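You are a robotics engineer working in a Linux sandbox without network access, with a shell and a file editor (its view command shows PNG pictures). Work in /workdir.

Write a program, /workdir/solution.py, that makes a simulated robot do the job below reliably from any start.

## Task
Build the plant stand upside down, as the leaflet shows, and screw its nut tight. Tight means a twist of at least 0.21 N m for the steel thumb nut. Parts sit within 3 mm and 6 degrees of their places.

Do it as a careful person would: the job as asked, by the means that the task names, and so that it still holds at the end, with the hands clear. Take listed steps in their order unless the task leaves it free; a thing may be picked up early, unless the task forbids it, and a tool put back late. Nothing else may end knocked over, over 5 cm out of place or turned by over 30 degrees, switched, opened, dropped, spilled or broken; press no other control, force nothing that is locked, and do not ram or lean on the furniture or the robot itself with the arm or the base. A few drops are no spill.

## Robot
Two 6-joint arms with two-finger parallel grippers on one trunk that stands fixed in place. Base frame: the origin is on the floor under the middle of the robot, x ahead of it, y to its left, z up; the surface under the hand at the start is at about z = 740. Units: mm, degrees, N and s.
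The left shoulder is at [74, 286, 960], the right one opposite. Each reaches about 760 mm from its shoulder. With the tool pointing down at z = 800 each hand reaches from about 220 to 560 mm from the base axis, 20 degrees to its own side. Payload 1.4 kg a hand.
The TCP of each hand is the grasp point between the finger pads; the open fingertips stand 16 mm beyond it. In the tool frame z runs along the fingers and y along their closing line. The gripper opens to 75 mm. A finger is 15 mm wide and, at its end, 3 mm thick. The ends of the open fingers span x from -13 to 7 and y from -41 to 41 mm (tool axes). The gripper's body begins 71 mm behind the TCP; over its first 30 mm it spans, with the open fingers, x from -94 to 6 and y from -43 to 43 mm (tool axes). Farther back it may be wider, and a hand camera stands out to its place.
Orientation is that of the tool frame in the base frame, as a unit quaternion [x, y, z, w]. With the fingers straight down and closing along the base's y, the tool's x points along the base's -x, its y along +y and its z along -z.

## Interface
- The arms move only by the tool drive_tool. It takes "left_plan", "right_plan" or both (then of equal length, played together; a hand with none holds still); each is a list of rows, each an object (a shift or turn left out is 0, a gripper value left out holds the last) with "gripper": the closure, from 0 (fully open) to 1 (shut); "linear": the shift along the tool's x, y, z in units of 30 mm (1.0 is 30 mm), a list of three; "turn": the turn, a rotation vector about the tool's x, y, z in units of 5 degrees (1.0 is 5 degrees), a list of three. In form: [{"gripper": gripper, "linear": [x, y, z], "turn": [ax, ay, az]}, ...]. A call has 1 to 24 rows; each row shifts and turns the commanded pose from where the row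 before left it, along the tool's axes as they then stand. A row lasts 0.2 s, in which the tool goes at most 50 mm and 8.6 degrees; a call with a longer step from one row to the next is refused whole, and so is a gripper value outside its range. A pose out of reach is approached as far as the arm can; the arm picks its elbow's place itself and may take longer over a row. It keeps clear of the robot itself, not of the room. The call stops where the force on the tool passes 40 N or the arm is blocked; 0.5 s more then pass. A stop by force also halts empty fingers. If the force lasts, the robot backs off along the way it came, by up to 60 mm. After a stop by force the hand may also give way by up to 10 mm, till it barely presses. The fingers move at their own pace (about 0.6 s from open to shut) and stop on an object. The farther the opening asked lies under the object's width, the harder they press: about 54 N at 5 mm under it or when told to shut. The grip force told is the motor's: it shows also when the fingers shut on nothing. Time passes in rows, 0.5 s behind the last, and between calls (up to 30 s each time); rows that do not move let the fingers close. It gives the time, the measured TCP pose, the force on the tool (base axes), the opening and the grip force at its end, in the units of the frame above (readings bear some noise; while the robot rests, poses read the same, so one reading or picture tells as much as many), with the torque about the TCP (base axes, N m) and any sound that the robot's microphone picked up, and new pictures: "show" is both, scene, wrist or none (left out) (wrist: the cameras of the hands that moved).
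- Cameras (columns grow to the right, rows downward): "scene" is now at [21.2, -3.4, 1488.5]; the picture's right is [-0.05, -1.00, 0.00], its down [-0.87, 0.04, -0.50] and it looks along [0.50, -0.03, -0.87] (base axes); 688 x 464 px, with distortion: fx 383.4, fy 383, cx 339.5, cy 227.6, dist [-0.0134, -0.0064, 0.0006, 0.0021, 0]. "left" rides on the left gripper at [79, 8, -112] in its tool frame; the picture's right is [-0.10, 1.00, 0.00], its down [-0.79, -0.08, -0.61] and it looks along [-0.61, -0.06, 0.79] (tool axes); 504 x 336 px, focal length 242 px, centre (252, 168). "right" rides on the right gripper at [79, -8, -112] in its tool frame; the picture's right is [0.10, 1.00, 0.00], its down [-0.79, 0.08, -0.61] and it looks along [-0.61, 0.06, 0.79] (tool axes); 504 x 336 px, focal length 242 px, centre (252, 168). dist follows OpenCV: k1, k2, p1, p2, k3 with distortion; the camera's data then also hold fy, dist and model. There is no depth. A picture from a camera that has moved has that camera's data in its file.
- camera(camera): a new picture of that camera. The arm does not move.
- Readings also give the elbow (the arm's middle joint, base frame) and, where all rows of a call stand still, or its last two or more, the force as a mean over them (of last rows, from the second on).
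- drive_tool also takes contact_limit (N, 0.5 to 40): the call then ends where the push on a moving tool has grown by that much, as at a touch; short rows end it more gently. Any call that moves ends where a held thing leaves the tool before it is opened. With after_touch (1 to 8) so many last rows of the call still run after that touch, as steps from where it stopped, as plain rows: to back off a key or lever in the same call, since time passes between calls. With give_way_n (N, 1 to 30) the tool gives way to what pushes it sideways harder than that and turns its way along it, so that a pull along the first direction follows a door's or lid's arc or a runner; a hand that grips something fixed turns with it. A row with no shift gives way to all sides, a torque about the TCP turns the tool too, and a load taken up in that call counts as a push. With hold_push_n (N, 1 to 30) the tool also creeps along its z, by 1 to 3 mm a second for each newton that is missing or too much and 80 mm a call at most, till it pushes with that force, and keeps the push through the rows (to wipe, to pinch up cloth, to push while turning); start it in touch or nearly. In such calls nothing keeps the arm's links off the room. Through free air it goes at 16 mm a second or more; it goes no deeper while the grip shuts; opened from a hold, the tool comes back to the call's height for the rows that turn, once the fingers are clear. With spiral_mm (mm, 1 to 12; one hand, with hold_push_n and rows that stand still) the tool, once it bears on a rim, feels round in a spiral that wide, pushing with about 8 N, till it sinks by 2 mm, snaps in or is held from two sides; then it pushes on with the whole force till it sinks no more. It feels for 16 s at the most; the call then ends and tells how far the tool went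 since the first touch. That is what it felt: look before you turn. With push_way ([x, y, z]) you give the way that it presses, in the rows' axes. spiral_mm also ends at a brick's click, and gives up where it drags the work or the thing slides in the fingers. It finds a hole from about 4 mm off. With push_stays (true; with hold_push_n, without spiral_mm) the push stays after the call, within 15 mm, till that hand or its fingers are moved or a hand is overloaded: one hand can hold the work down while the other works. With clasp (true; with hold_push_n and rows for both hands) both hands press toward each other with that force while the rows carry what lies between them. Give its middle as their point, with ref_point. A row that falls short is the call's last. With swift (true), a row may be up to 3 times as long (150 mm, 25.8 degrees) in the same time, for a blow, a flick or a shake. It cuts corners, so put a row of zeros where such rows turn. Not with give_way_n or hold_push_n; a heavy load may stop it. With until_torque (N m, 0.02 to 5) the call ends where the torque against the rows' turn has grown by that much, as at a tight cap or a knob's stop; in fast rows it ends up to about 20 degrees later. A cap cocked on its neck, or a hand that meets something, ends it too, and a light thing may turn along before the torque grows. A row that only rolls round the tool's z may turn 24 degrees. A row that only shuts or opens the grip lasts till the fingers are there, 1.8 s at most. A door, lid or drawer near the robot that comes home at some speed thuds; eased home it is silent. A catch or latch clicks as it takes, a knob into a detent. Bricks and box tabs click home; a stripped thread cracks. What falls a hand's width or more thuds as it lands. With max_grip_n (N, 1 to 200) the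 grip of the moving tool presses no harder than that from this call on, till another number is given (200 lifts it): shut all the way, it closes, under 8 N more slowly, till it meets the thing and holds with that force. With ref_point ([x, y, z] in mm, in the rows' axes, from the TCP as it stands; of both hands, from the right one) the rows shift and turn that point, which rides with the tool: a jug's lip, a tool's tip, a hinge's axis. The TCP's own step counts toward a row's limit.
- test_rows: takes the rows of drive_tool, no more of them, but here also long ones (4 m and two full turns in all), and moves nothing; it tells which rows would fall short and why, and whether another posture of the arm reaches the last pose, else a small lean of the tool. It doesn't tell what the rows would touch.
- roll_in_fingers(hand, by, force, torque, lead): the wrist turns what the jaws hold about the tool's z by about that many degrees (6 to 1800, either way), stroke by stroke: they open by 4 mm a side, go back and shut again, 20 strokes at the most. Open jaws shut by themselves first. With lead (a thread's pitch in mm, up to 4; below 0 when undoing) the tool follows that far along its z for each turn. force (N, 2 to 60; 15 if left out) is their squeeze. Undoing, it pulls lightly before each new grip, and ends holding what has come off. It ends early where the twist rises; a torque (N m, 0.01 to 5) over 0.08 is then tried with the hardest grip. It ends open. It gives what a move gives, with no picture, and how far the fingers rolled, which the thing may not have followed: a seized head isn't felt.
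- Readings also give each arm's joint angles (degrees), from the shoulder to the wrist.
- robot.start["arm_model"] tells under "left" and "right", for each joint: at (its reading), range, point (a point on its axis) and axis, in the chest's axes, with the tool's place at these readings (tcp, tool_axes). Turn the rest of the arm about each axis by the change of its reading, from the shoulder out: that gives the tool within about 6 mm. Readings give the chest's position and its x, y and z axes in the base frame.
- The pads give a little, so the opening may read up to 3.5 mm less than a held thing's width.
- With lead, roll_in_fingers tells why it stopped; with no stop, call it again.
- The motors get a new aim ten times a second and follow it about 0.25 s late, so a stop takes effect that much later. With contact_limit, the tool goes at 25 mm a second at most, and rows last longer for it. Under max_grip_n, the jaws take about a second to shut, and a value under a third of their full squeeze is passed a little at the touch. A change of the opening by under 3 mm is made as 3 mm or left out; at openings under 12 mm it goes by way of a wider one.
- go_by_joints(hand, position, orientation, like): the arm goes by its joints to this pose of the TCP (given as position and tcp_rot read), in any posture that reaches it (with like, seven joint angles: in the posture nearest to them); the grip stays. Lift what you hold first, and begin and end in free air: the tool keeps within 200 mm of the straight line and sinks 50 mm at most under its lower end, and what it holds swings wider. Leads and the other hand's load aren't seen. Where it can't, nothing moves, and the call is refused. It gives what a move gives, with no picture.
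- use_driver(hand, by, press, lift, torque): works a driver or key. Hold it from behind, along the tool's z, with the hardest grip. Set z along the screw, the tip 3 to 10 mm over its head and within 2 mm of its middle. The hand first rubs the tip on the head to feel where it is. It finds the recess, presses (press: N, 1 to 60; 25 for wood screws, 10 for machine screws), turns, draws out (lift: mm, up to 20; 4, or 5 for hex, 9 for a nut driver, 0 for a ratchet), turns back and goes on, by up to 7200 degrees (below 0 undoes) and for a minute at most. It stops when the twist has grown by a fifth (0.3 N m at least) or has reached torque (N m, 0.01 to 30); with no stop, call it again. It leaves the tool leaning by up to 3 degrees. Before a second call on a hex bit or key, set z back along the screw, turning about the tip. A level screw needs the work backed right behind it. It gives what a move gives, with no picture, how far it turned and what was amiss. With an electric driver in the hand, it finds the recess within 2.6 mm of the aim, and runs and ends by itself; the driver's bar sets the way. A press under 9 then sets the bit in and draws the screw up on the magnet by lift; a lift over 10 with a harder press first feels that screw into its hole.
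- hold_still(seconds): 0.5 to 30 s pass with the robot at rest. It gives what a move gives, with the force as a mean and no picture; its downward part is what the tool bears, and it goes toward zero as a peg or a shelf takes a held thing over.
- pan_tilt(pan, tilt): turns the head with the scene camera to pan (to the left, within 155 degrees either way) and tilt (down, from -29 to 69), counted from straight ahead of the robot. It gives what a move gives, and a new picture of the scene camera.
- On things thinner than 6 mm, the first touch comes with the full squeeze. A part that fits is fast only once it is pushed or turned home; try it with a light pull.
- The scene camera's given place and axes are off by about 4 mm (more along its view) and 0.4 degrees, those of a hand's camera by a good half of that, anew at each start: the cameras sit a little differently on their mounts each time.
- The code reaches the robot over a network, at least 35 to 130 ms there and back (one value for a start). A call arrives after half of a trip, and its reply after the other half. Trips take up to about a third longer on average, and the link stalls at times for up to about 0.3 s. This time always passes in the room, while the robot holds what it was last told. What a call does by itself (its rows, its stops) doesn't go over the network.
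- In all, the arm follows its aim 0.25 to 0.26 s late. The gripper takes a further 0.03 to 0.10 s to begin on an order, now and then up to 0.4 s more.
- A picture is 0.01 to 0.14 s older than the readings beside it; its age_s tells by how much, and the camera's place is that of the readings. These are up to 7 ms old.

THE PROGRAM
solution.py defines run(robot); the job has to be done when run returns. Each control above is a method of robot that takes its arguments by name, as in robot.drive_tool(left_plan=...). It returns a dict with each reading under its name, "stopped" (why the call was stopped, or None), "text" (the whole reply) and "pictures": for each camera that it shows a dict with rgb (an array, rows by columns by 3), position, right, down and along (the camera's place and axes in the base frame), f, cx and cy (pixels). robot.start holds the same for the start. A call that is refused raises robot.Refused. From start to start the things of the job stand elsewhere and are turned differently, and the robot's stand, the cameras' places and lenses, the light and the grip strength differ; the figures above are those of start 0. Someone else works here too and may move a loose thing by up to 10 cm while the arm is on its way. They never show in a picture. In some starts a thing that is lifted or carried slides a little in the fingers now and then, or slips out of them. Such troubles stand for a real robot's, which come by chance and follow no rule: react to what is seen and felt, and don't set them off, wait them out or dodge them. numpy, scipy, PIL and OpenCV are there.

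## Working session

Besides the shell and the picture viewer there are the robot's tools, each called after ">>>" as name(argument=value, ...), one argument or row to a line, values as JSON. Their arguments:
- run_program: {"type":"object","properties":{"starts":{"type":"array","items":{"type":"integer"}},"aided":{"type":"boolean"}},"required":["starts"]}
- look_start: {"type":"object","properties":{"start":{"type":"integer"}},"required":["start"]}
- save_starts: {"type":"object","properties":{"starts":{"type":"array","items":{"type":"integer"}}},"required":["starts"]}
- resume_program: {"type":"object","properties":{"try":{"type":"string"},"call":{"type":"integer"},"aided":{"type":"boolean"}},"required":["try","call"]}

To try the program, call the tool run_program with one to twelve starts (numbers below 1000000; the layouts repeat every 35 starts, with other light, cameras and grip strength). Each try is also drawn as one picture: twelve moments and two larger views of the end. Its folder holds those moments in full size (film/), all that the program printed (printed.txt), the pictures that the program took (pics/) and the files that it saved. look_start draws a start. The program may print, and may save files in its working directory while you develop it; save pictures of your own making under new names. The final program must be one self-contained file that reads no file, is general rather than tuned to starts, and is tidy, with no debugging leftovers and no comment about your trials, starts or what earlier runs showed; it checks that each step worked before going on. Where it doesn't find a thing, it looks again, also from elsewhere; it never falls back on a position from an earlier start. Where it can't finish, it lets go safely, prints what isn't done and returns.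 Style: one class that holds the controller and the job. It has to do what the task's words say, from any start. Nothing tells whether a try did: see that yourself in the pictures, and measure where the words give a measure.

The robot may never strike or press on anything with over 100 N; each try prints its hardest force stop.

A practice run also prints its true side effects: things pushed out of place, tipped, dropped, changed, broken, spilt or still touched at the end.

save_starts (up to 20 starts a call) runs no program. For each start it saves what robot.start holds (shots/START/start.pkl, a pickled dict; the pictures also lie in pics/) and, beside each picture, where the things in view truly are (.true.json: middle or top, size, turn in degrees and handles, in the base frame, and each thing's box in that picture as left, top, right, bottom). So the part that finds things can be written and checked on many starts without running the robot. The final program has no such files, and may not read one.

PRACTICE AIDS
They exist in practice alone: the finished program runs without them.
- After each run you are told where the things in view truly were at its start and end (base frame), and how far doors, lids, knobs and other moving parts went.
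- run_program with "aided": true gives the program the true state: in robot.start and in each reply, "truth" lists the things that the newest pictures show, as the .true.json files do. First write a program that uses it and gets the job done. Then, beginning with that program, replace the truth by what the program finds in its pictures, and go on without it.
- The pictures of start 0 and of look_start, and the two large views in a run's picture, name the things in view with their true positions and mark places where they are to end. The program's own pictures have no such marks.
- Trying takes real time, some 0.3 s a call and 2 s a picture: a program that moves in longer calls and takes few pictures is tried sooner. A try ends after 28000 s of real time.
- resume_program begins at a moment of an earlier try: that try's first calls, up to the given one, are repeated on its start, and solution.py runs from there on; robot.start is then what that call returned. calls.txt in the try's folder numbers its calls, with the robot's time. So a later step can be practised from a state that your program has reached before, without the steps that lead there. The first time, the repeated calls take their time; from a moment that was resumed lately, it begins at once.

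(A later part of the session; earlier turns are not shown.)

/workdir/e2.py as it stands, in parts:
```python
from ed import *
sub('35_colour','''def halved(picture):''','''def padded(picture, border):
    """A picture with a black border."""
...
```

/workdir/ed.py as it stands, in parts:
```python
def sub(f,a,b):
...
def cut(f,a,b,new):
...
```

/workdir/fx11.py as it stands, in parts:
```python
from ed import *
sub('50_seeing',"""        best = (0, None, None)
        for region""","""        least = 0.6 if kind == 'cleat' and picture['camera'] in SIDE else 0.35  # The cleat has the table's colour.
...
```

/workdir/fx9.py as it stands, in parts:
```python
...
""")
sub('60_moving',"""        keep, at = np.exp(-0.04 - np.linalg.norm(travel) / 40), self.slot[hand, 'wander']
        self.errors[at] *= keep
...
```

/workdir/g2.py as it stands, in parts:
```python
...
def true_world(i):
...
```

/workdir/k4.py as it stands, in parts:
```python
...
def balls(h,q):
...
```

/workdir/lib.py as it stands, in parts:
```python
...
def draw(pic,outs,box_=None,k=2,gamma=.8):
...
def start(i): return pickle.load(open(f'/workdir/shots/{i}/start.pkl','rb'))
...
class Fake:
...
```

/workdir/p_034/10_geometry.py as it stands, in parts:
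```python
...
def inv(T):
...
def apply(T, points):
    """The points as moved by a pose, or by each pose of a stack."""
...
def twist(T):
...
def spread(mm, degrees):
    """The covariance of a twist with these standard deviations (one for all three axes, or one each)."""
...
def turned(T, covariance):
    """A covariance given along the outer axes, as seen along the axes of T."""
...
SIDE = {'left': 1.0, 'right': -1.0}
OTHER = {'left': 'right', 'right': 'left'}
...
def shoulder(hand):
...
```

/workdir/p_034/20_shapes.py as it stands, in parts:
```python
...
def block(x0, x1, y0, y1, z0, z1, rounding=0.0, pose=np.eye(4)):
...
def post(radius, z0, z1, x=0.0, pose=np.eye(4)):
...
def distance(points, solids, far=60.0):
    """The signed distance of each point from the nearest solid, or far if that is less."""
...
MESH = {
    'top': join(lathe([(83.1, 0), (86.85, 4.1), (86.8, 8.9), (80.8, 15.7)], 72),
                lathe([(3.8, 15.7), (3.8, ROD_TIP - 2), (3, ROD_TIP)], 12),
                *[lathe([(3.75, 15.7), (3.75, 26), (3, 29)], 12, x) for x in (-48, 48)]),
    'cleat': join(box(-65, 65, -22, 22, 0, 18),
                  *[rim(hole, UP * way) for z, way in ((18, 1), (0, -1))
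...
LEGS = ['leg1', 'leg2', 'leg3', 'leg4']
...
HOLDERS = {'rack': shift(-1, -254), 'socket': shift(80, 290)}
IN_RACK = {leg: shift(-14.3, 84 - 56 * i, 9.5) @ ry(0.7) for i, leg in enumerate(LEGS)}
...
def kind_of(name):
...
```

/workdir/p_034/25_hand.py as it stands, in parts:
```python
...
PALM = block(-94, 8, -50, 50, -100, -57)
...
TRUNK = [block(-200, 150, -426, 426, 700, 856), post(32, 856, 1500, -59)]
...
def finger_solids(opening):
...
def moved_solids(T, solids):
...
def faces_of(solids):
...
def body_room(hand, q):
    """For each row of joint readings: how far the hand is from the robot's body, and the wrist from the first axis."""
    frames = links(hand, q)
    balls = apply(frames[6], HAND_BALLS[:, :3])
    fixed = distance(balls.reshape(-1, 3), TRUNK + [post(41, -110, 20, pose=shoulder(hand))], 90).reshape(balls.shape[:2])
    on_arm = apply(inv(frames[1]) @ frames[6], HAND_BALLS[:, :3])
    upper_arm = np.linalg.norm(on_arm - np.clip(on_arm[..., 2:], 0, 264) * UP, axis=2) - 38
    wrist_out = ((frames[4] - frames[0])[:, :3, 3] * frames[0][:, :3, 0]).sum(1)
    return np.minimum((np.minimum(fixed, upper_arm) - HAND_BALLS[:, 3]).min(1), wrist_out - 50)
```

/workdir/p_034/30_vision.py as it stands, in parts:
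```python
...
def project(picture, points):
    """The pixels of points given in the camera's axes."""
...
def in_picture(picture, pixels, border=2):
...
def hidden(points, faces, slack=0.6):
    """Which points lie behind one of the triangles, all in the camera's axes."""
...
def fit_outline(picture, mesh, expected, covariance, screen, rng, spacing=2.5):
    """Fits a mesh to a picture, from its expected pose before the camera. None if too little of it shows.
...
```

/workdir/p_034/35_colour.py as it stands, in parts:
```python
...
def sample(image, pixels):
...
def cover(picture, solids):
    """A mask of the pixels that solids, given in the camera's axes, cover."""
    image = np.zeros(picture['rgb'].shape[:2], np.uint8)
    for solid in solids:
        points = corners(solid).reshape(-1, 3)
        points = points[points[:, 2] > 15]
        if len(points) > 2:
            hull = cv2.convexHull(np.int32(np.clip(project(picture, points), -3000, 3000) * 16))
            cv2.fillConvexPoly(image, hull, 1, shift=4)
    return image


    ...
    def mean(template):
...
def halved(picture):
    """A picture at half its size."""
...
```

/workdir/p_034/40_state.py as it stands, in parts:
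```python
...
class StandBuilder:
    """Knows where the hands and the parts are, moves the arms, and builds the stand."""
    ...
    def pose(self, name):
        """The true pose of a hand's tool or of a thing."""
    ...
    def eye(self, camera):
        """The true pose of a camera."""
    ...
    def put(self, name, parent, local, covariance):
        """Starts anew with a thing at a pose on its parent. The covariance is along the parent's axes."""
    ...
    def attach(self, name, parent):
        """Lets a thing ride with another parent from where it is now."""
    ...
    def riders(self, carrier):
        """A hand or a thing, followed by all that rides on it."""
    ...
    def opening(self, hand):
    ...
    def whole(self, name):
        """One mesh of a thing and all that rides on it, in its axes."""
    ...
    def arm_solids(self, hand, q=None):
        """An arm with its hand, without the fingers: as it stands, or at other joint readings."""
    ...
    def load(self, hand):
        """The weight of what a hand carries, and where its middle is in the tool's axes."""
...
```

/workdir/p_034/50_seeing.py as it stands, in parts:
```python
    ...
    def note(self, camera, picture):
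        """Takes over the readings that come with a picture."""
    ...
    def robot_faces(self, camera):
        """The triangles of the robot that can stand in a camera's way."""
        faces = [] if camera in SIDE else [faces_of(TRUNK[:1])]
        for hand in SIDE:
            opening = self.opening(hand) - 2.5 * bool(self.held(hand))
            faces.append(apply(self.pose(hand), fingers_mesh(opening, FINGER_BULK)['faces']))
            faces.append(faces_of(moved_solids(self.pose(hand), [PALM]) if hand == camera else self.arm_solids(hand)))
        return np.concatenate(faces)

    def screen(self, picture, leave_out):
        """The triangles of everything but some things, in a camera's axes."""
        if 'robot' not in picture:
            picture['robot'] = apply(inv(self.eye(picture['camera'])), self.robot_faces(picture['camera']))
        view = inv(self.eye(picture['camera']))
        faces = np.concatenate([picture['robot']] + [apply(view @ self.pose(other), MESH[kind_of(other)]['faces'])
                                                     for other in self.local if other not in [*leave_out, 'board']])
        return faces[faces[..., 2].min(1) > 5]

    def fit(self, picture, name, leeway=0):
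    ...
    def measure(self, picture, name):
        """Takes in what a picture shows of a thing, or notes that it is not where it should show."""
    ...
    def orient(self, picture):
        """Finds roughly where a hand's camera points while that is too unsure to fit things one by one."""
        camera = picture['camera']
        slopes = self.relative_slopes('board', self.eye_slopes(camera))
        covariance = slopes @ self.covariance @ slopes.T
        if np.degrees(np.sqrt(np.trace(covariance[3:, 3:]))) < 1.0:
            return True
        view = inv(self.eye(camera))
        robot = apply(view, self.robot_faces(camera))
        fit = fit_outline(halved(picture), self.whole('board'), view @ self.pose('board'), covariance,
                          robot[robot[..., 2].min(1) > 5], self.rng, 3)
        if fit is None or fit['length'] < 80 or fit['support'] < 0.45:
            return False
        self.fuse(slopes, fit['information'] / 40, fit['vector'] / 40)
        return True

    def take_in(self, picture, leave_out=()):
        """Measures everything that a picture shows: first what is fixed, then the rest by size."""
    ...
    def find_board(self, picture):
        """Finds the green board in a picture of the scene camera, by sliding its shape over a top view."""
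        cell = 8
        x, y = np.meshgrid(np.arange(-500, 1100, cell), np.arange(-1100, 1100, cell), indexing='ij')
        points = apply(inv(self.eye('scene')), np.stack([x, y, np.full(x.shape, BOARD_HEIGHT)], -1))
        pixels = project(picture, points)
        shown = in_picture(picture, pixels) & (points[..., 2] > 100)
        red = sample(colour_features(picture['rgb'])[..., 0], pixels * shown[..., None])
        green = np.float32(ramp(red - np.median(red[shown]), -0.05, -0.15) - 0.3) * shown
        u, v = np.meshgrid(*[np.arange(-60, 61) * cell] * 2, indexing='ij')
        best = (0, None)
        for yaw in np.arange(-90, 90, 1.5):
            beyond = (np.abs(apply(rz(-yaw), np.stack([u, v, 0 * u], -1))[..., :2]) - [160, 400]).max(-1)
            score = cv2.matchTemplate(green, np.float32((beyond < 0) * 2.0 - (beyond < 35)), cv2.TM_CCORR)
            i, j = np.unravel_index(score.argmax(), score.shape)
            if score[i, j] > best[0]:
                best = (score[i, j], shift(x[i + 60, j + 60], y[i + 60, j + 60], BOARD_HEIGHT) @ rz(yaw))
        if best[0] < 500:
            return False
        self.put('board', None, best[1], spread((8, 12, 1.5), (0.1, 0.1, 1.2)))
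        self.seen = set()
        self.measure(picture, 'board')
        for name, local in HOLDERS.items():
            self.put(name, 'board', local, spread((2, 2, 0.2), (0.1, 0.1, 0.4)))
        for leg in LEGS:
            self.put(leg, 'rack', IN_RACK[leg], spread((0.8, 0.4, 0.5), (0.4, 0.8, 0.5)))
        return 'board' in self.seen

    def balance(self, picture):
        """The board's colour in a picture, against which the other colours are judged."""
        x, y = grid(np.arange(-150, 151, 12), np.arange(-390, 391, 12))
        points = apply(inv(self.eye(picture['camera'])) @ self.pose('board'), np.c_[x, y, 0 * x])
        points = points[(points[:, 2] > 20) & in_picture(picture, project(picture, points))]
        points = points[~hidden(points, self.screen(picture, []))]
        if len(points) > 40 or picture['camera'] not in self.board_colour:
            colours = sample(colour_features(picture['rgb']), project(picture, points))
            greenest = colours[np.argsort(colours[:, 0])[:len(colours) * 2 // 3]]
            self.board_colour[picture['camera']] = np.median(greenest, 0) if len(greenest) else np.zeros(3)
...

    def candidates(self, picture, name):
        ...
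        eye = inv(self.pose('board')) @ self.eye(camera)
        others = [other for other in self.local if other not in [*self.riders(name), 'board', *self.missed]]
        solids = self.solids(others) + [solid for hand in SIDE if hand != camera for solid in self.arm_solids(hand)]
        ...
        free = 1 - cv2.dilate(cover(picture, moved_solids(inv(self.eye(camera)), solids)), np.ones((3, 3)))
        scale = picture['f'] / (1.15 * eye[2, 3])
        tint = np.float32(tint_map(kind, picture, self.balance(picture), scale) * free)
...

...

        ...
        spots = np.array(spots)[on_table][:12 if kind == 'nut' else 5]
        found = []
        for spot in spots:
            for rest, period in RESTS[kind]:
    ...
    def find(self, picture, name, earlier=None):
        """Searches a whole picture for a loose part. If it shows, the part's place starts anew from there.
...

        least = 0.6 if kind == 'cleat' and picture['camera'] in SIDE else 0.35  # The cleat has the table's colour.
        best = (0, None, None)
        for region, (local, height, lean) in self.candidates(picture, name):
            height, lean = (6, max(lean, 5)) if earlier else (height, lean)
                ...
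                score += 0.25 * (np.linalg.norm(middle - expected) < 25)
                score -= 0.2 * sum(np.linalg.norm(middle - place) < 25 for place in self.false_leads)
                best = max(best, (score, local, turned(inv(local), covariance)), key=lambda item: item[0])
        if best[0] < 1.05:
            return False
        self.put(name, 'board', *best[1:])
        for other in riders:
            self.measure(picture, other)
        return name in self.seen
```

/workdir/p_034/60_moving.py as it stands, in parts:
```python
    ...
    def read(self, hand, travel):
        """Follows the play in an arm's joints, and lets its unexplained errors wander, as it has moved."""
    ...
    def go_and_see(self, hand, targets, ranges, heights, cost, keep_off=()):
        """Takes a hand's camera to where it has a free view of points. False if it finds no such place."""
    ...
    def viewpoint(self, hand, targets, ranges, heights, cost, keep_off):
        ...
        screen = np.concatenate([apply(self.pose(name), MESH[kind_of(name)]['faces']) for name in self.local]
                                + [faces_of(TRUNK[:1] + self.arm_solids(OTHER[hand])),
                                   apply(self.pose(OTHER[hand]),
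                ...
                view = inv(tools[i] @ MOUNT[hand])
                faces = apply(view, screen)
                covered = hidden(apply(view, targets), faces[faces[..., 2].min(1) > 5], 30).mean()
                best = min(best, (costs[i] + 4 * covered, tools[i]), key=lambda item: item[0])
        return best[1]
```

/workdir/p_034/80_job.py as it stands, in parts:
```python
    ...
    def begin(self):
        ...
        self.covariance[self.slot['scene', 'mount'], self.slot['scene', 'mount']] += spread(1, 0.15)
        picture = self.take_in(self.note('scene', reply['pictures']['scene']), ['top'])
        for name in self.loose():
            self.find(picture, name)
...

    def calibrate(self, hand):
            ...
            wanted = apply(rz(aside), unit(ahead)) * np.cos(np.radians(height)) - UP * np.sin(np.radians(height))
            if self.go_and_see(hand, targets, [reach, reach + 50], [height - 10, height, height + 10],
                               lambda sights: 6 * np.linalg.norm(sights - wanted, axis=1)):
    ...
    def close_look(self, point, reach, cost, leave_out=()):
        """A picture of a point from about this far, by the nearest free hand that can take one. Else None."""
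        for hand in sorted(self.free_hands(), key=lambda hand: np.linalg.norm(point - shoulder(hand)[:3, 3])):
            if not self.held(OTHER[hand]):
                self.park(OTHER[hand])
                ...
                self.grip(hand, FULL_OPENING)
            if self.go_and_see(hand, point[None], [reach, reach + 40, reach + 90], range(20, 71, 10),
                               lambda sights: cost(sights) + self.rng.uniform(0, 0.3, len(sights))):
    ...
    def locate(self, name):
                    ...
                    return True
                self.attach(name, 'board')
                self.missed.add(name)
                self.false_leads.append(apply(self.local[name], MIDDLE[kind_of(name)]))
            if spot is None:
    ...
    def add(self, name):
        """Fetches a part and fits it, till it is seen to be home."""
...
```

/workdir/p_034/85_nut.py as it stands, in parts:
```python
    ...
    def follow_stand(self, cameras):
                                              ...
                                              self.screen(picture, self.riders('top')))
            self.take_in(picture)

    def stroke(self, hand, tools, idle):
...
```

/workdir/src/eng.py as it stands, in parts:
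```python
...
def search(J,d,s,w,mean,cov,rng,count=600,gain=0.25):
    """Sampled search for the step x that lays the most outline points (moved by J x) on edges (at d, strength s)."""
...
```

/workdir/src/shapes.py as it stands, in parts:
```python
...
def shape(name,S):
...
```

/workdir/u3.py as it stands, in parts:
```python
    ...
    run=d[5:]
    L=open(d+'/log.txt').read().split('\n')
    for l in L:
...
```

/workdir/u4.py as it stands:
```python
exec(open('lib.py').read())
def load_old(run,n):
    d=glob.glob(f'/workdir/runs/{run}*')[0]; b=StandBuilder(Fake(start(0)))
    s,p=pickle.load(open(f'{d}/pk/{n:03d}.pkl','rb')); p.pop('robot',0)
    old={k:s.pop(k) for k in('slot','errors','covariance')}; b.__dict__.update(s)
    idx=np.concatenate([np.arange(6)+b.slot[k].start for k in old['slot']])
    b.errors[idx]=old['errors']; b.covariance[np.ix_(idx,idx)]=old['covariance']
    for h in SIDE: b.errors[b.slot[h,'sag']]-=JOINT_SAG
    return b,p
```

View /workdir/v/a.png

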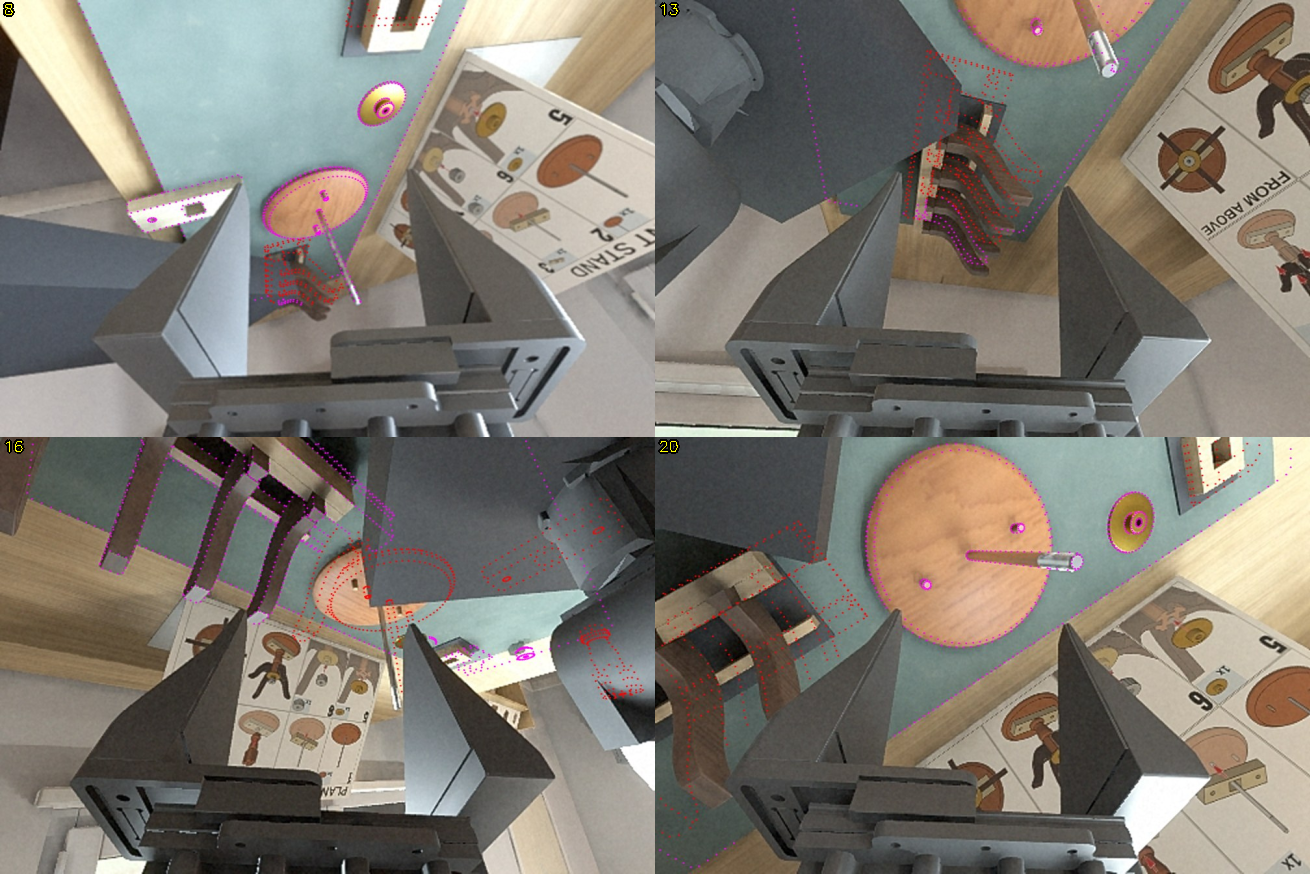

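View /workdir/v/m.png

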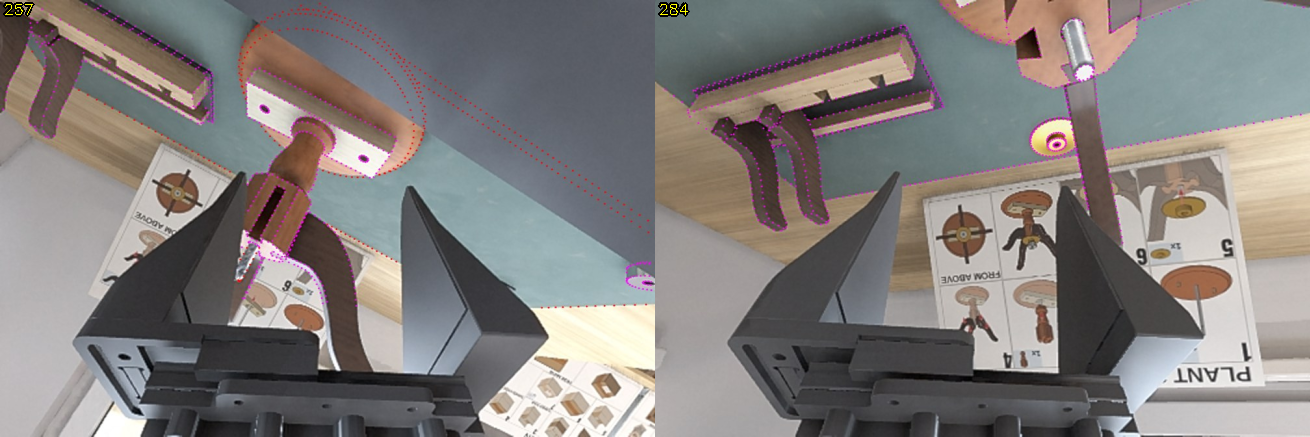

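```bash
cd /workdir; export OMP_NUM_THREADS=1 OPENBLAS_NUM_THREADS=1
cat > u6.py <<'E'
exec(open('u4.py').read())
def wire(b,p,box):
    x0,x1,y0,y1,z0,z1=box; pts=[]
    t=np.linspace(0,1,200)[:,None]
    C=np.array([[x,y,z] for x in(x0,x1) for y in(y0,y1) for z in(z0,z1)],float)
    for i in range(8):
        for j in range(i):
            if (C[i]!=C[j]).sum()==1: pts.append(C[i]*t+C[j]*(1-t))
    P=apply(inv(b.eye(p['camera'])),np.concatenate(pts)); P=P[P[:,2]>10]; uv=project(p,P); return uv[in_picture(p,uv)]
ims=[]
for run,n,old in [('034_start97',257,0),('034_start137',8,0),('033_start102',14,1),('033_start102',17,1),('033_start102',19,1),('033_start102',21,1)]:
    b,p=(load_old if old else load)(run,n); b.take_in(p)
    ims.append(lab(draw(p,[wire(b,p,(-200,150,-426,426,700,856))],None,1.3 if 0 else 1),f'{run} {n}'))
cv2.imwrite('v/m.png',np.vstack([np.hstack(ims[:3]),np.hstack(ims[3:])]))
E
python u6.py; sed -n 1,40p p/25_hand.py; grep -n -A16 "^def faces_of\|^def corners\|^def block" p/*.py | cut -d- -f3- | head -70; grep -n -A22 "^def hidden" p/30_vision.py
```

```text
# ---------------------------------------------------------------- the robot's body
# A finger's sections, from its tip to its root: z, the two ends in x, and the inner and outer face in y.

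FINGER = np.array([(14.5, -5.3, 6.3, 0, 2.4), (1.6, -16.3, 6.3, -0.15, 4.6), (-13.4, -29.8, 6.3, 0.7, 7.5),
                   (-33.4, -47.9, 6.3, 2, 16.1), (-56.4, -86, 6.3, 3.4, 25.5)])
FINGER_BULK = np.array([(16, -11, 7, 0, 3.5), (1.6, -18, 7.3, 0, 5.6), (-13.4, -31, 7.5, 0, 8.7),
                        (-33.4, -50, 7.5, 0, 17.5), (-56.4, -90, 7.5, 0, 27), (-70, -90, 7.5, 0, 28)])
FULL_OPENING = 75.0
PALM = block(-94, 8, -50, 50, -100, -57)
MOTOR = post(33, -200, -100, -44)
STALK = block(-15, 85, -10, 10, -140, -122)
ARM_SOLIDS = [post(48, -110, 45), post(48, -45, 305), block(-98, 35, -42, 42, -35, 275, 35), post(42, -35, 112)]
ARM_BALLS = [(1, 50, [(0, 0, 130), (0, 0, 200), (0, 0, 264)]),
             (2, 48, [(-45, 0, 30), (-60, 0, 85), (-60, 0, 140), (-60, 0, 195), (-60, 0, 245)]),
             (3, 45, [(0, 0, 37), (0, 0, 74)])]
TRUNK = [block(-200, 150, -426, 426, 700, 856), post(32, 856, 1500, -59)]
HAND_BALLS = np.array([(x, y * side, z, radius) for side in (1, -1) for x, y, z, radius in
                       ((-5, 33, -5, 27), (-9, 45, -57, 31), (-72, 45, -63, 32), (83, 5, -125, 26))]
                      + [(-44, 0, -131, 40), (-53, 0, -186, 40)])


def finger_mesh(opening, side, sections):
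    return loft([rectangle(x0, x1, side * (opening / 2 + inner), side * (opening / 2 + outer), z)
                 for z, x0, x1, inner, outer in sections])


def fingers_mesh(opening, sections):
    return join(finger_mesh(opening, 1, sections), finger_mesh(opening, -1, sections))


def lens_solid(hand):
    return block(-14, 14, -14, 14, -24, 2, pose=MOUNT[hand])


def finger_solids(opening):
    return [block(root[1], root[2], *sorted((s * opening / 2, s * (opening / 2 + root[4]))), root[0], tip[0])
            for tip, root in zip(FINGER_BULK, FINGER_BULK[1:]) for s in (1, -1)]


def moved_solids(T, solids):
p/20_shapes.py:72:def block(x0, x1, y0, y1, z0, z1, rounding=0.0, pose=np.eye(4)):
    return (pose @ shift((x0 + x1) / 2, (y0 + y1) / 2, (z0 + z1) / 2),
            np.array([x1 - x0, y1 - y0, z1 - z0]) / 2, rounding)


def post(radius, z0, z1, x=0.0, pose=np.eye(4)):
    return block(x - radius, x + radius, -radius, radius, z0, z1, radius, pose)


p/20_shapes.py:81:def corners(solid):
    """The lower and the upper ring of a solid."""
    pose, half, rounding = solid
    angle = np.radians(np.arange(16) * 22.5 + 11.25 if rounding else np.arange(4) * 90 + 45)
    around = np.c_[np.cos(angle), np.sin(angle)]
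    around = np.sign(around) * (half[:2] - rounding) + around * rounding
    return apply(pose, [np.c_[around, np.full(len(around), z)] for z in (-half[2], half[2])])


def distance(points, solids, far=60.0):
    """The signed distance of each point from the nearest solid, or far if that is less."""
    result = np.full(len(points), far, float)
    x, y, z = np.ascontiguousarray(points.T)
    for pose, half, rounding in solids:
        (cx, cy, cz), (ex, ey, ez) = pose[:3, 3], np.abs(pose[:3, :3]) @ half + far
        near = np.flatnonzero(np.abs(z - cz) < ez)
        near = near[(np.abs(x[near] - cx) < ex) & (np.abs(y[near] - cy) < ey)]

p/25_hand.py:44:def faces_of(solids):
    return np.concatenate([loft(corners(solid))['faces'] for solid in solids])


FINGER_SKIN = np.r_[rectangle(-11, 7, 0, 3.5, 16), skin(finger_mesh(0, 1, FINGER_BULK), 8)]
BODY_SKIN = {hand: skin({'faces': faces_of([PALM, MOTOR, STALK, lens_solid(hand)])}, 13) for hand in SIDE}


def hand_skin(hand, opening):
    finger = FINGER_SKIN + [0, opening / 2, 0]
    return np.r_[finger, finger * [1, -1, 1], BODY_SKIN[hand]]


def body_room(hand, q):
    """For each row of joint readings: how far the hand is from the robot's body, and the wrist from the first axis."""
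    frames = links(hand, q)
    balls = apply(frames[6], HAND_BALLS[:, :3])
28:def hidden(points, faces, slack=0.6):
29-    """Which points lie behind one of the triangles, all in the camera's axes."""
30-    if not len(points):
31-        return np.zeros(0, bool)
32-    seen = points[:, :2] / points[:, 2:]
33-    flat = faces[..., :2] / np.maximum(faces[..., 2:], 1e-3)
34-    faces = faces[(flat.max(1) > seen.min(0)).all(1) & (flat.min(1) < seen.max(0)).all(1)]
35-    sides = np.stack([np.cross(faces[:, i - 2], faces[:, i - 1]) for i in range(3)])
36-    volume = (sides[0] * faces[:, 0]).sum(1)
37-    sides = np.float32(sides[:, volume < -1e-6] / volume[volume < -1e-6, None])
38-    nearer = np.float32(points - slack * unit(points))
39-    a, b, c = (nearer @ side.T for side in sides)
40-    return ((a >= 0) & (b >= 0) & (c >= 0) & (a + b + c > 1)).any(1)
41-
42-
43-def outline(picture, mesh, T, screen, spacing=2.5):
44-    """Points on the visible edges of a mesh that stands at T before the camera, behind the triangles of screen."""
45-    edges, normals = apply(T, mesh['edges']), mesh['normals'] @ T[:3, :3].T
46-    middle, run = edges.mean(1), edges[:, 1] - edges[:, 0]
47-    facing = -(normals * unit(middle)[:, None]).sum(2)
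48-    border = facing.prod(1) < 0
49-    crease = (normals.prod(1).sum(1) < 0.8) & (facing.max(1) > 0.12)
50-    steps = np.linalg.norm(np.cross(run, middle), axis=1) / np.maximum((middle ** 2).sum(1), 3600)Traceback (most recent call last):
  File "/workdir/u6.py", line 14, in <module>
    cv2.imwrite('v/m.png',np.vstack([np.hstack(ims[:3]),np.hstack(ims[3:])]))
                                                        ~~~~~~~~~^^^^^^^^^
    return _nx.concatenate(arrs, 1, dtype=dtype, casting=casting)
           ~~~~~~~~~~~~~~~^^^^^^^^^^^^^^^^^^^^^^^^^^^^^^^^^^^^^^^
ValueError: all the input array dimensions except for the concatenation axis must match exactly, but along dimension 0, the array at index 0 has size 336 and the array at index 1 has size 464
```

View /workdir/v/m.png

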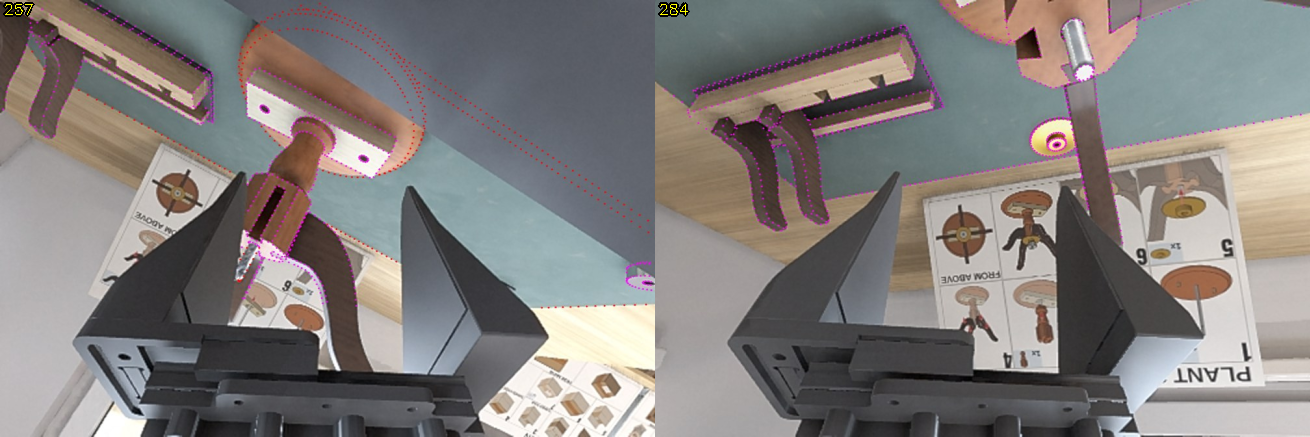

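```bash
cd /workdir; export OMP_NUM_THREADS=1 OPENBLAS_NUM_THREADS=1
sed -i "s/    ims.append(lab(draw(p,\[wire(b,p,(-200,150,-426,426,700,856))\],None,1.3 if 0 else 1),f'{run} {n}'))/    ims.append(lab(cv2.resize(draw(p,[wire(b,p,(-200,150,-426,426,700,856))],None,1),(504,336)),f'{run} {n}'))/; s/('033_start102',19,1)/('033_start102',8,1)/" u6.py; python u6.py
```

```text
(no output)
```

View /workdir/v/m.png

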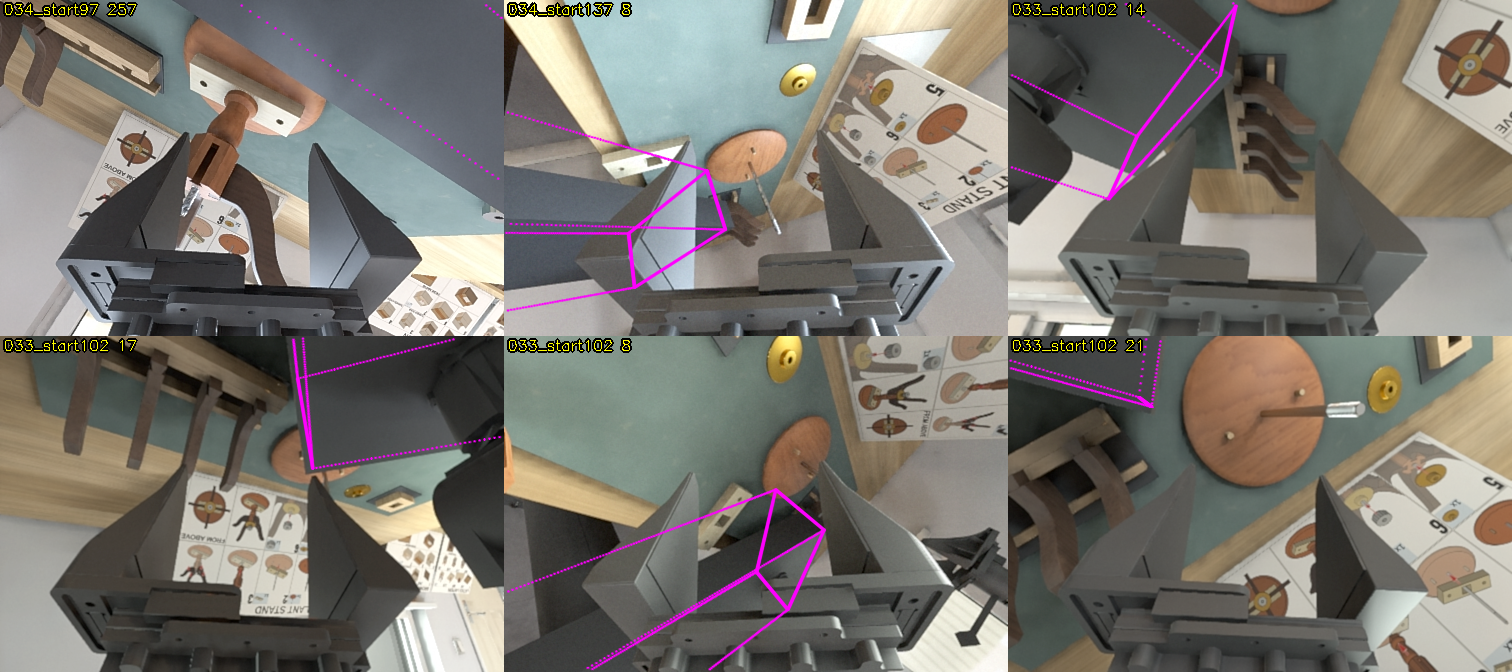

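```bash
cd /workdir; export OMP_NUM_THREADS=1 OPENBLAS_NUM_THREADS=1
cat > u7.py <<'E'
exec(open('u4.py').read())
from scipy.optimize import differential_evolution
from scipy.ndimage import map_coordinates
S=[]
for run,n,old in [('034_start97',257,0),('034_start97',263,0),('034_start137',8,0),('033_start102',14,1),('033_start102',17,1),('033_start102',8,1),('033_start102',21,1),('033_start102',25,1),('033_start102',23,1),('033_start102',3,1)]:
    try: b,p=(load_old if old else load)(run,n)
    except: continue
    b.take_in(p); g=cv2.GaussianBlur(np.log(np.float32(p['rgb'])+15),(0,0),1.0)
    G=np.sqrt((cv2.Sobel(g,-1,1,0)**2+cv2.Sobel(g,-1,0,1)**2).sum(2)); G=np.minimum(G,1)
    v=inv(b.eye(p['camera'])); fm=cover(p,moved_solids(v@b.pose(p['camera']),[PALM,*finger_solids(75)])) if p['camera'] in SIDE else 0*G
    S.append((p,v,G*(1-cv2.dilate(np.uint8(fm),np.ones((7,7)))),b.eye(p['camera'])[:3,3])); print(run,n,p['camera'],S[-1][3])
t=np.linspace(0,1,600)[:,None]
def edges(x1,y0,z1,z0,e):
    E=[((x1,y0,z1),(x1,-y0,z1)),((x1,y0,z1),(-100,y0,z1))]
    if e[0]>x1: E.append(((x1,y0,z0),(x1,-y0,z0)))
    if e[1]<y0: E.append(((x1,y0,z0),(-100,y0,z0)))
    return E
def score(a,each=False):
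    r=[]
    for p,v,G,e in S:
        s=0
        for A,B in edges(*a,e):
            P=apply(v,np.array(A)*t+np.array(B)*(1-t)); P=P[P[:,2]>10]
            if len(P)<2: continue
            uv=project(p,P); w=np.linalg.norm(np.gradient(uv,axis=0),axis=1); k=in_picture(p,uv)
            s+=(w[k]*(map_coordinates(G,uv[k].T[::-1],order=1)-.2)).sum()
        r.append(s)
    return np.round(r) if each else -sum(r)
for seed in range(2):
    o=differential_evolution(score,[(140,175),(-450,-410),(835,875),(760,845)],seed=seed,maxiter=40,popsize=12,tol=1e-4); print(o.x,score(o.x,True))
E
python u7.py
```

```text
034_start97 257 right [ 74.37 -50.77 953.9 ]
034_start97 263 right [ 74.45 -48.89 953.84]
034_start137 8 left [ 469.01  -16.78 1017.39]
033_start102 14 right [ 278.11 -368.05 1057.83]
033_start102 17 right [ -99.75 -437.81 1014.62]
033_start102 8 left [ 497.3   -60.63 1018.75]
033_start102 21 right [ 167.86 -434.36 1044.57]
033_start102 25 scene [  -2.77  -49.58 1489.66]
033_start102 23 right [ 226.85 -110.67  930.76]
033_start102 3 scene [  -1.03  -49.8  1487.88]
[ 155.04 -434.36  869.96  785.36] [291. 337.  33.  24.  99. -42. 249. 274.   0. 271.]
[ 154.94 -434.36  870.1   785.51] [291. 338.  34.  22.  99. -43. 251. 274.   0. 270.]
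```

```bash
cd /workdir; export OMP_NUM_THREADS=1 OPENBLAS_NUM_THREADS=1
grep -n "TRUNK\|min(1) > 5" p/*.py | cut -c1-190
cat > fx12.py <<'E'
from ed import *
sub('25_hand',"TRUNK = [block(-200, 150, -426, 426, 700, 856), post(32, 856, 1500, -59)]","BEAM = block(-200, 155, -434.5, 434.5, 785, 870)\nTRUNK = [BEAM, post(32, 870, 1500, -59)]")
sub('25_hand',"""    fixed = distance(balls.reshape(-1, 3), TRUNK + [post(41, -110, 20, pose=shoulder(hand))], 90).reshape(balls.shape[:2])
""","""    fixed = distance(balls.reshape(-1, 3), [TRUNK[1], post(41, -110, 20, pose=shoulder(hand))], 90)
    fixed = np.minimum(fixed, distance(balls.reshape(-1, 3), [BEAM], 90) + 7).reshape(balls.shape[:2])
""")
sub('30_vision',"""    flat = faces[..., :2] / np.maximum(faces[..., 2:], 1e-3)
    faces = faces[(flat.max(1) > seen.min(0)).all(1) & (flat.min(1) < seen.max(0)).all(1)]
""","""    ahead, flat = faces[..., 2] > 5, faces[..., :2] / np.maximum(faces[..., 2:], 5)
    across = (flat.max(1) > seen.min(0)).all(1) & (flat.min(1) < seen.max(0)).all(1)
    faces = faces[np.where(ahead.all(1), across, ahead.any(1))]
""")
sub('35_colour',"""        points = points[points[:, 2] > 15]
        if len(points) > 2:
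            hull = cv2.convexHull(np.int32(np.clip(project(picture, points), -3000, 3000) * 16))
""","""        ahead, behind = points[points[:, 2] > 15, None], points[points[:, 2] <= 15]
        cuts = ahead + (behind - ahead) * (ahead[..., 2:] - 15) / (ahead - behind)[..., 2:]
        points = np.r_[ahead[:, 0], cuts.reshape(-1, 3)]
        if len(points) > 2:
            hull = cv2.convexHull(np.int32(np.clip(project(picture, points), -20000, 20000) * 16))
""")
sub('50_seeing',"        faces = [] if camera in SIDE else [faces_of(TRUNK[:1])]\n","        faces = [faces_of([BEAM])]\n")
sub('50_seeing',"""        faces = np.concatenate([picture['robot']] + [apply(view @ self.pose(other), MESH[kind_of(other)]['faces'])
                                                     for other in self.local if other not in [*leave_out, 'board']])
        return faces[faces[..., 2].min(1) > 5]
""","""        return np.concatenate([picture['robot']] + [apply(view @ self.pose(other), MESH[kind_of(other)]['faces'])
                                                    for other in self.local if other not in [*leave_out, 'board']])

    def free_view(self, picture, things):
        \"\"\"A mask of the pixels that neither the robot nor these things cover.\"\"\"
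        solids = [BEAM] + self.solids(things)
        for hand in SIDE:
            solids += moved_solids(self.pose(hand), [PALM, *finger_solids(self.opening(hand))])
            solids += self.arm_solids(hand) * (hand != picture['camera'])
        return 1 - cv2.dilate(cover(picture, moved_solids(inv(self.eye(picture['camera'])), solids)), np.ones((3, 3)))
""")
sub('50_seeing',"""        robot = apply(view, self.robot_faces(camera))
        fit = fit_outline(halved(picture), self.whole('board'), view @ self.pose('board'), covariance,
                          robot[robot[..., 2].min(1) > 5], self.rng, 3)
""","""        fit = fit_outline(halved(picture), self.whole('board'), view @ self.pose('board'), covariance,
                          apply(view, self.robot_faces(camera)), self.rng, 3)
""")
sub('50_seeing','"""Finds roughly where a hand\'s camera points while that is too unsure to fit things one by one."""','"""Finds roughly how a camera looks at the board while that is too unsure to fit things one by one."""')
cut('50_seeing',"        others = [other for other in self.local if other not in [*self.riders(name), 'board', *self.missed]]","        scale = picture['f']",
"""        free = self.free_view(picture, set(self.local) - {*self.riders(name), 'board', *self.missed})
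""")
sub('50_seeing',"""        shown = in_picture(picture, pixels) & (points[..., 2] > 100)
""","""        shown = in_picture(picture, pixels) & (points[..., 2] > 100)
        shown &= sample(self.free_view(picture, []), pixels * shown[..., None]) > 0
""")
cut('50_seeing',"        self.put('board', None, best[1], spread((8, 12, 1.5)","    def balance","""        self.parent, self.local, self.seen, self.missed = {}, {}, set(), set()
        self.put('board', None, best[1], turned(inv(best[1]), spread((8, 14, 1.5), (0.1, 0.1, 1.2))))
        for name, local in HOLDERS.items():
            self.put(name, 'board', local, spread((2, 2, 0.2), (0.1, 0.1, 0.4)))
        for leg in LEGS:
            self.put(leg, 'rack', IN_RACK[leg], spread((0.8, 0.4, 0.5), (0.4, 0.8, 0.5)))
        self.orient(picture)
        return 'board' in self.take_in(picture) and 'board' in self.seen

""".replace("        return 'board' in self.take_in(picture) and 'board' in self.seen","        self.take_in(picture)\n        return 'board' in self.seen"))
sub('50_seeing',"""                score -= 0.2 * sum(np.linalg.norm(middle - place) < 25 for place in self.false_leads)
                best = max(best, (score, local, turned(inv(local), covariance)), key=lambda item: item[0])
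        if best[0] < 1.05:
            return False
        self.put(name, 'board', *best[1:])
        for other in riders:
            self.measure(picture, other)
        return name in self.seen
""","""                doubt = 0.2 * sum(np.linalg.norm(middle - place) < 25 for place in self.false_leads)
                found += [(score - doubt, local, turned(inv(local), covariance))] * bool(score > 1.05)
        if not found:
            return False
        self.put(name, 'board', *max(found, key=lambda item: item[0])[1:])
        for other in riders:
            self.measure(picture, other)
        return bool(self.seen & set(riders))
""")
sub('50_seeing',"        best = (0, None, None)\n        for region","        found = []\n        for region")
sub('60_moving',"faces_of(TRUNK[:1] + self.arm_solids(OTHER[hand]))","faces_of([BEAM] + self.arm_solids(OTHER[hand]))")
sub('60_moving',"""                faces = apply(view, screen)
                covered = hidden(apply(view, targets), faces[faces[..., 2].min(1) > 5], 30).mean()
""","""                covered = hidden(apply(view, targets), apply(view, screen), 30).mean()
""")
sub('80_job',"""        picture = self.take_in(self.note('scene', reply['pictures']['scene']), ['top'])
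""","""        picture = self.note('scene', reply['pictures']['scene'])
        if not self.find_board(picture):
            raise RuntimeError('the board is not made out')
""")
sub('80_job',"""            if self.go_and_see(hand, point[None], [reach""","""            if self.go_and_see(hand, targets, [reach""")
sub('80_job',"""that can take one. Else None.\"\"\"
""","""that can take one. Else None.\"\"\"
        targets = point + np.array([(0, 0, 0)] * 4 + [(1, 0, 0), (0, 1, 0), (-1, 0, 0), (0, -1, 0)]) * reach / 5
""")
sub('80_job',"""                self.attach(name, 'board')
                self.missed.add(name)
                self.false_leads""","""                for hand in SIDE:
                    self.failed[hand].append(self.pose(hand))
                self.attach(name, 'board')
                self.missed.add(name)
                self.false_leads""")
E
python fx12.py; grep -n "def take_in" -A14 p/50_seeing.py | head -3; grep -n "def outline" -A28 p/30_vision.py | tail -18; cat t1.py | head -30
```

```text
p/25_hand.py:16:TRUNK = [block(-200, 150, -426, 426, 700, 856), post(32, 856, 1500, -59)]
p/25_hand.py:61:    fixed = distance(balls.reshape(-1, 3), TRUNK + [post(41, -110, 20, pose=shoulder(hand))], 90).reshape(balls.shape[:2])
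p/50_seeing.py:16:        faces = [] if camera in SIDE else [faces_of(TRUNK[:1])]
p/50_seeing.py:30:        return faces[faces[..., 2].min(1) > 5]
p/50_seeing.py:122:                          robot[robot[..., 2].min(1) > 5], self.rng, 3)
p/50_seeing.py:191:        solids += TRUNK[:1] * (camera not in SIDE)
p/60_moving.py:108:        solids = self.solids(things) + moved_solids(self.pose('board'), [TABLE, *BACKDROP]) + TRUNK
p/60_moving.py:243:                                + [faces_of(TRUNK[:1] + self.arm_solids(OTHER[hand])),
p/60_moving.py:254:                covered = hidden(apply(view, targets), faces[faces[..., 2].min(1) > 5], 30).mean()
p/70_planning.py:113:        room = np.min([distance(places + z * UP, solids + TRUNK, 250) for z in (3, 100, 150)], 0) - radius
p/70_planning.py:156:            room = distance(apply(way, self.carried('top')).reshape(-1, 3), solids + TRUNK, 10).reshape(len(way), -1).min(1)
134:    def take_in(self, picture, leave_out=()):
135-        """Measures everything that a picture shows: first what is fixed, then the rest by size."""
136-        camera = picture['camera']
55-    share = (np.arange(len(edge)) - (np.cumsum(count) - count)[edge] + 0.5) / count[edge]
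56-    points = edges[edge, 0] + run[edge] * share[:, None]
57-    keep = (points[:, 2] > 20) & in_picture(picture, project(picture, points))
58-    keep[keep] = ~hidden(points[keep], np.concatenate([screen, apply(T, mesh['faces'])]))
59-    edge, points = edge[keep], points[keep]
60-    pixels = project(picture, points)
61-    across = unit(project(picture, points + 1e-3 * run[edge]) - pixels)[:, ::-1] * [1, -1]
62-    outward = project(picture, points + 1e-2 * normals[edge].sum(1)) - pixels
63-    across *= np.where((across * outward).sum(1) < 0, -1, 1)[:, None]
64-    nudges = [apply(T @ motion(1e-5 * step) @ inv(T), points) for step in np.eye(6)]
65-    slopes = ((project(picture, np.array(nudges)) - pixels) * across).sum(2).T / 1e-5
66-    return {'pixels': pixels, 'across': across, 'slopes': slopes, 'border': border[edge],
67-            'weight': np.minimum(steps[edge] / count[edge], 1)}
68-
69-
70-def edges_near(picture, line, reach, count):
71-    """The strongest edges across each point of an outline: their offsets, strengths and signs."""
72-    if 'smooth' not in picture:
from lib import *
from g2 import true_world
ims=[]
for i in map(int,sys.argv[1:]):
    t=time.time(); b=StandBuilder(Fake(start(i))); W=true_world(i); pic=b.note('scene',b.reply['pictures']['scene'])
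    ok=b.find_board(pic); b.take_in(pic,['board']); e=twist(inv(W['board'])@b.pose('board')); s=f'{i:2d} {ok:d} B({e[0]:.0f},{e[1]:.0f},{e[5]*57:.1f}) miss{sorted(b.missed)} '
    for n in('top','cleat','pillar','plate','nut'):
        if not b.find(pic,n): s+=f'{n}:- '; continue
        if n not in W: s+=f'{n}:? '; continue
        h={'top':0,'cleat':9,'pillar':63.5,'plate':6,'nut':8.5}[n]; d=apply(b.pose(n),[0,0,h])-apply(W[n],[0,0,h])-(b.pose('board')-W['board'])[:3,3]
        s+=f"{n}:{np.linalg.norm(d[:2]):.0f},{d[2]:.0f},t{tilt(b.pose(n)):.0f}/{W[n+'_tilt']}"+(f",y{wrap(heading(b.pose(n))-heading(W[n]),SPIN.get(n,180)):.0f} " if n in('top','cleat','pillar') and W[n+'_tilt']==0 else ' ')
    print(s,f'{time.time()-t:.0f}s',flush=True); ims.append(overlay(b,pic,(90,110,600,360),1.5,text=str(i)))
mont(ims,3,'v/m.png')
```

```bash
cd /workdir; export OMP_NUM_THREADS=1 OPENBLAS_NUM_THREADS=1
cat > u8.py <<'E'
exec(open('u4.py').read())
from g2 import true_world
import re
for d in sorted(glob.glob('runs/03[234]_*'))[int(sys.argv[1])::2]:
    run=d[5:]; i=int(run.split('start')[1])%35; W=true_world(i)
    n=int(re.search(r'\[(\d+) \d+s\] look scene',open(d+'/log.txt').read())[1])
    s,p=pickle.load(open(f'{d}/pk/{n:03d}.pkl','rb')); p.pop('robot',0)
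    b=StandBuilder(Fake(start(0))); b.head=s['head']; b.joints=s['joints']; b.reply=s['reply']; t=time.time()
    ok=b.find_board(p); e=twist(inv(W['board'])@b.pose('board')); o=f'{run} L{i} {ok:d} B({e[0]:.0f},{e[1]:.0f},{e[5]*57:.1f}) miss{sorted(b.missed)} '
    for n in('top','cleat','pillar','plate','nut'):
        if not b.find(p,n): o+=f'{n}:- '; continue
        if n not in W: o+=f'{n}:? '; continue
        h={'top':0,'cleat':9,'pillar':63.5,'plate':6,'nut':8.5}[n]; dd=apply(b.pose(n),[0,0,h])-apply(W[n],[0,0,h])-(b.pose('board')-W['board'])[:3,3]
        if np.linalg.norm(dd[:2])>7 and not W[n+'_tilt']: o+=f"{n}:{np.linalg.norm(dd[:2]):.0f} "
    print(o,f'{time.time()-t:.0f}s',flush=True)
E
python u8.py 0 > /tmp/a.txt & python u8.py 1 > /tmp/b.txt; wait; cat /tmp/a.txt /tmp/b.txt | sort
```

```text
032_start101 L31 1 B(1,-0,-0.2) miss[] pillar:14 plate:-  3s
032_start102 L32 1 B(1,-5,-0.3) miss[] nut:-  3s
032_start109 L4 1 B(-1,-0,-0.2) miss[]  3s
032_start70 L0 1 B(5,-3,-0.3) miss[]  3s
032_start75 L5 1 B(2,-6,-0.3) miss[] plate:-  3s
032_start76 L6 1 B(7,-7,-1.0) miss[]  3s
032_start78 L8 1 B(-2,4,-0.1) miss[] nut:12  2s
032_start79 L9 1 B(3,4,-0.1) miss[] pillar:?  3s
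032_start82 L12 1 B(2,-2,0.1) miss[] plate:14  3s
032_start90 L20 1 B(6,1,-0.2) miss[]  3s
032_start92 L22 1 B(5,5,0.2) miss[]  3s
032_start98 L28 1 B(2,1,-0.4) miss[]  3s
033_start101 L31 1 B(1,1,-0.1) miss[] plate:-  3s
033_start102 L32 1 B(2,-5,-0.2) miss[] nut:-  3s
033_start109 L4 1 B(-1,2,-0.3) miss[]  3s
033_start75 L5 1 B(1,-8,-0.3) miss[]  3s
033_start79 L9 1 B(3,4,-0.1) miss[] pillar:?  2s
033_start80 L10 1 B(1,1,0.5) miss[] nut:-  3s
033_start81 L11 1 B(5,-1,-0.1) miss[]  2s
033_start82 L12 1 B(1,-2,0.1) miss[] plate:15  2s
033_start83 L13 1 B(3,3,0.0) miss[]  3s
033_start84 L14 1 B(2,1,0.6) miss[]  2s
033_start85 L15 1 B(4,-1,0.5) miss[] nut:8  3s
033_start92 L22 1 B(5,4,0.3) miss[]  2s
034_start137 L32 1 B(8,-1,-0.2) miss[]  3s
034_start144 L4 1 B(-1,-2,-0.3) miss[]  3s
034_start86 L16 1 B(11,-1,0.3) miss[]  3s
034_start87 L17 1 B(-0,-2,-0.8) miss[] pillar:12  3s
034_start88 L18 1 B(-0,-5,0.7) miss[]  2s
034_start89 L19 1 B(-2,-5,-0.2) miss[]  2s
034_start91 L21 1 B(-0,2,-0.2) miss[]  3s
034_start93 L23 1 B(8,-2,0.3) miss[] plate:-  3s
034_start94 L24 1 B(3,-4,-0.1) miss[]  3s
034_start95 L25 1 B(0,5,-0.3) miss[]  3s
034_start96 L26 1 B(1,0,0.3) miss[] pillar:449  3s
034_start97 L27 1 B(4,-5,-0.2) miss[]  2s
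```

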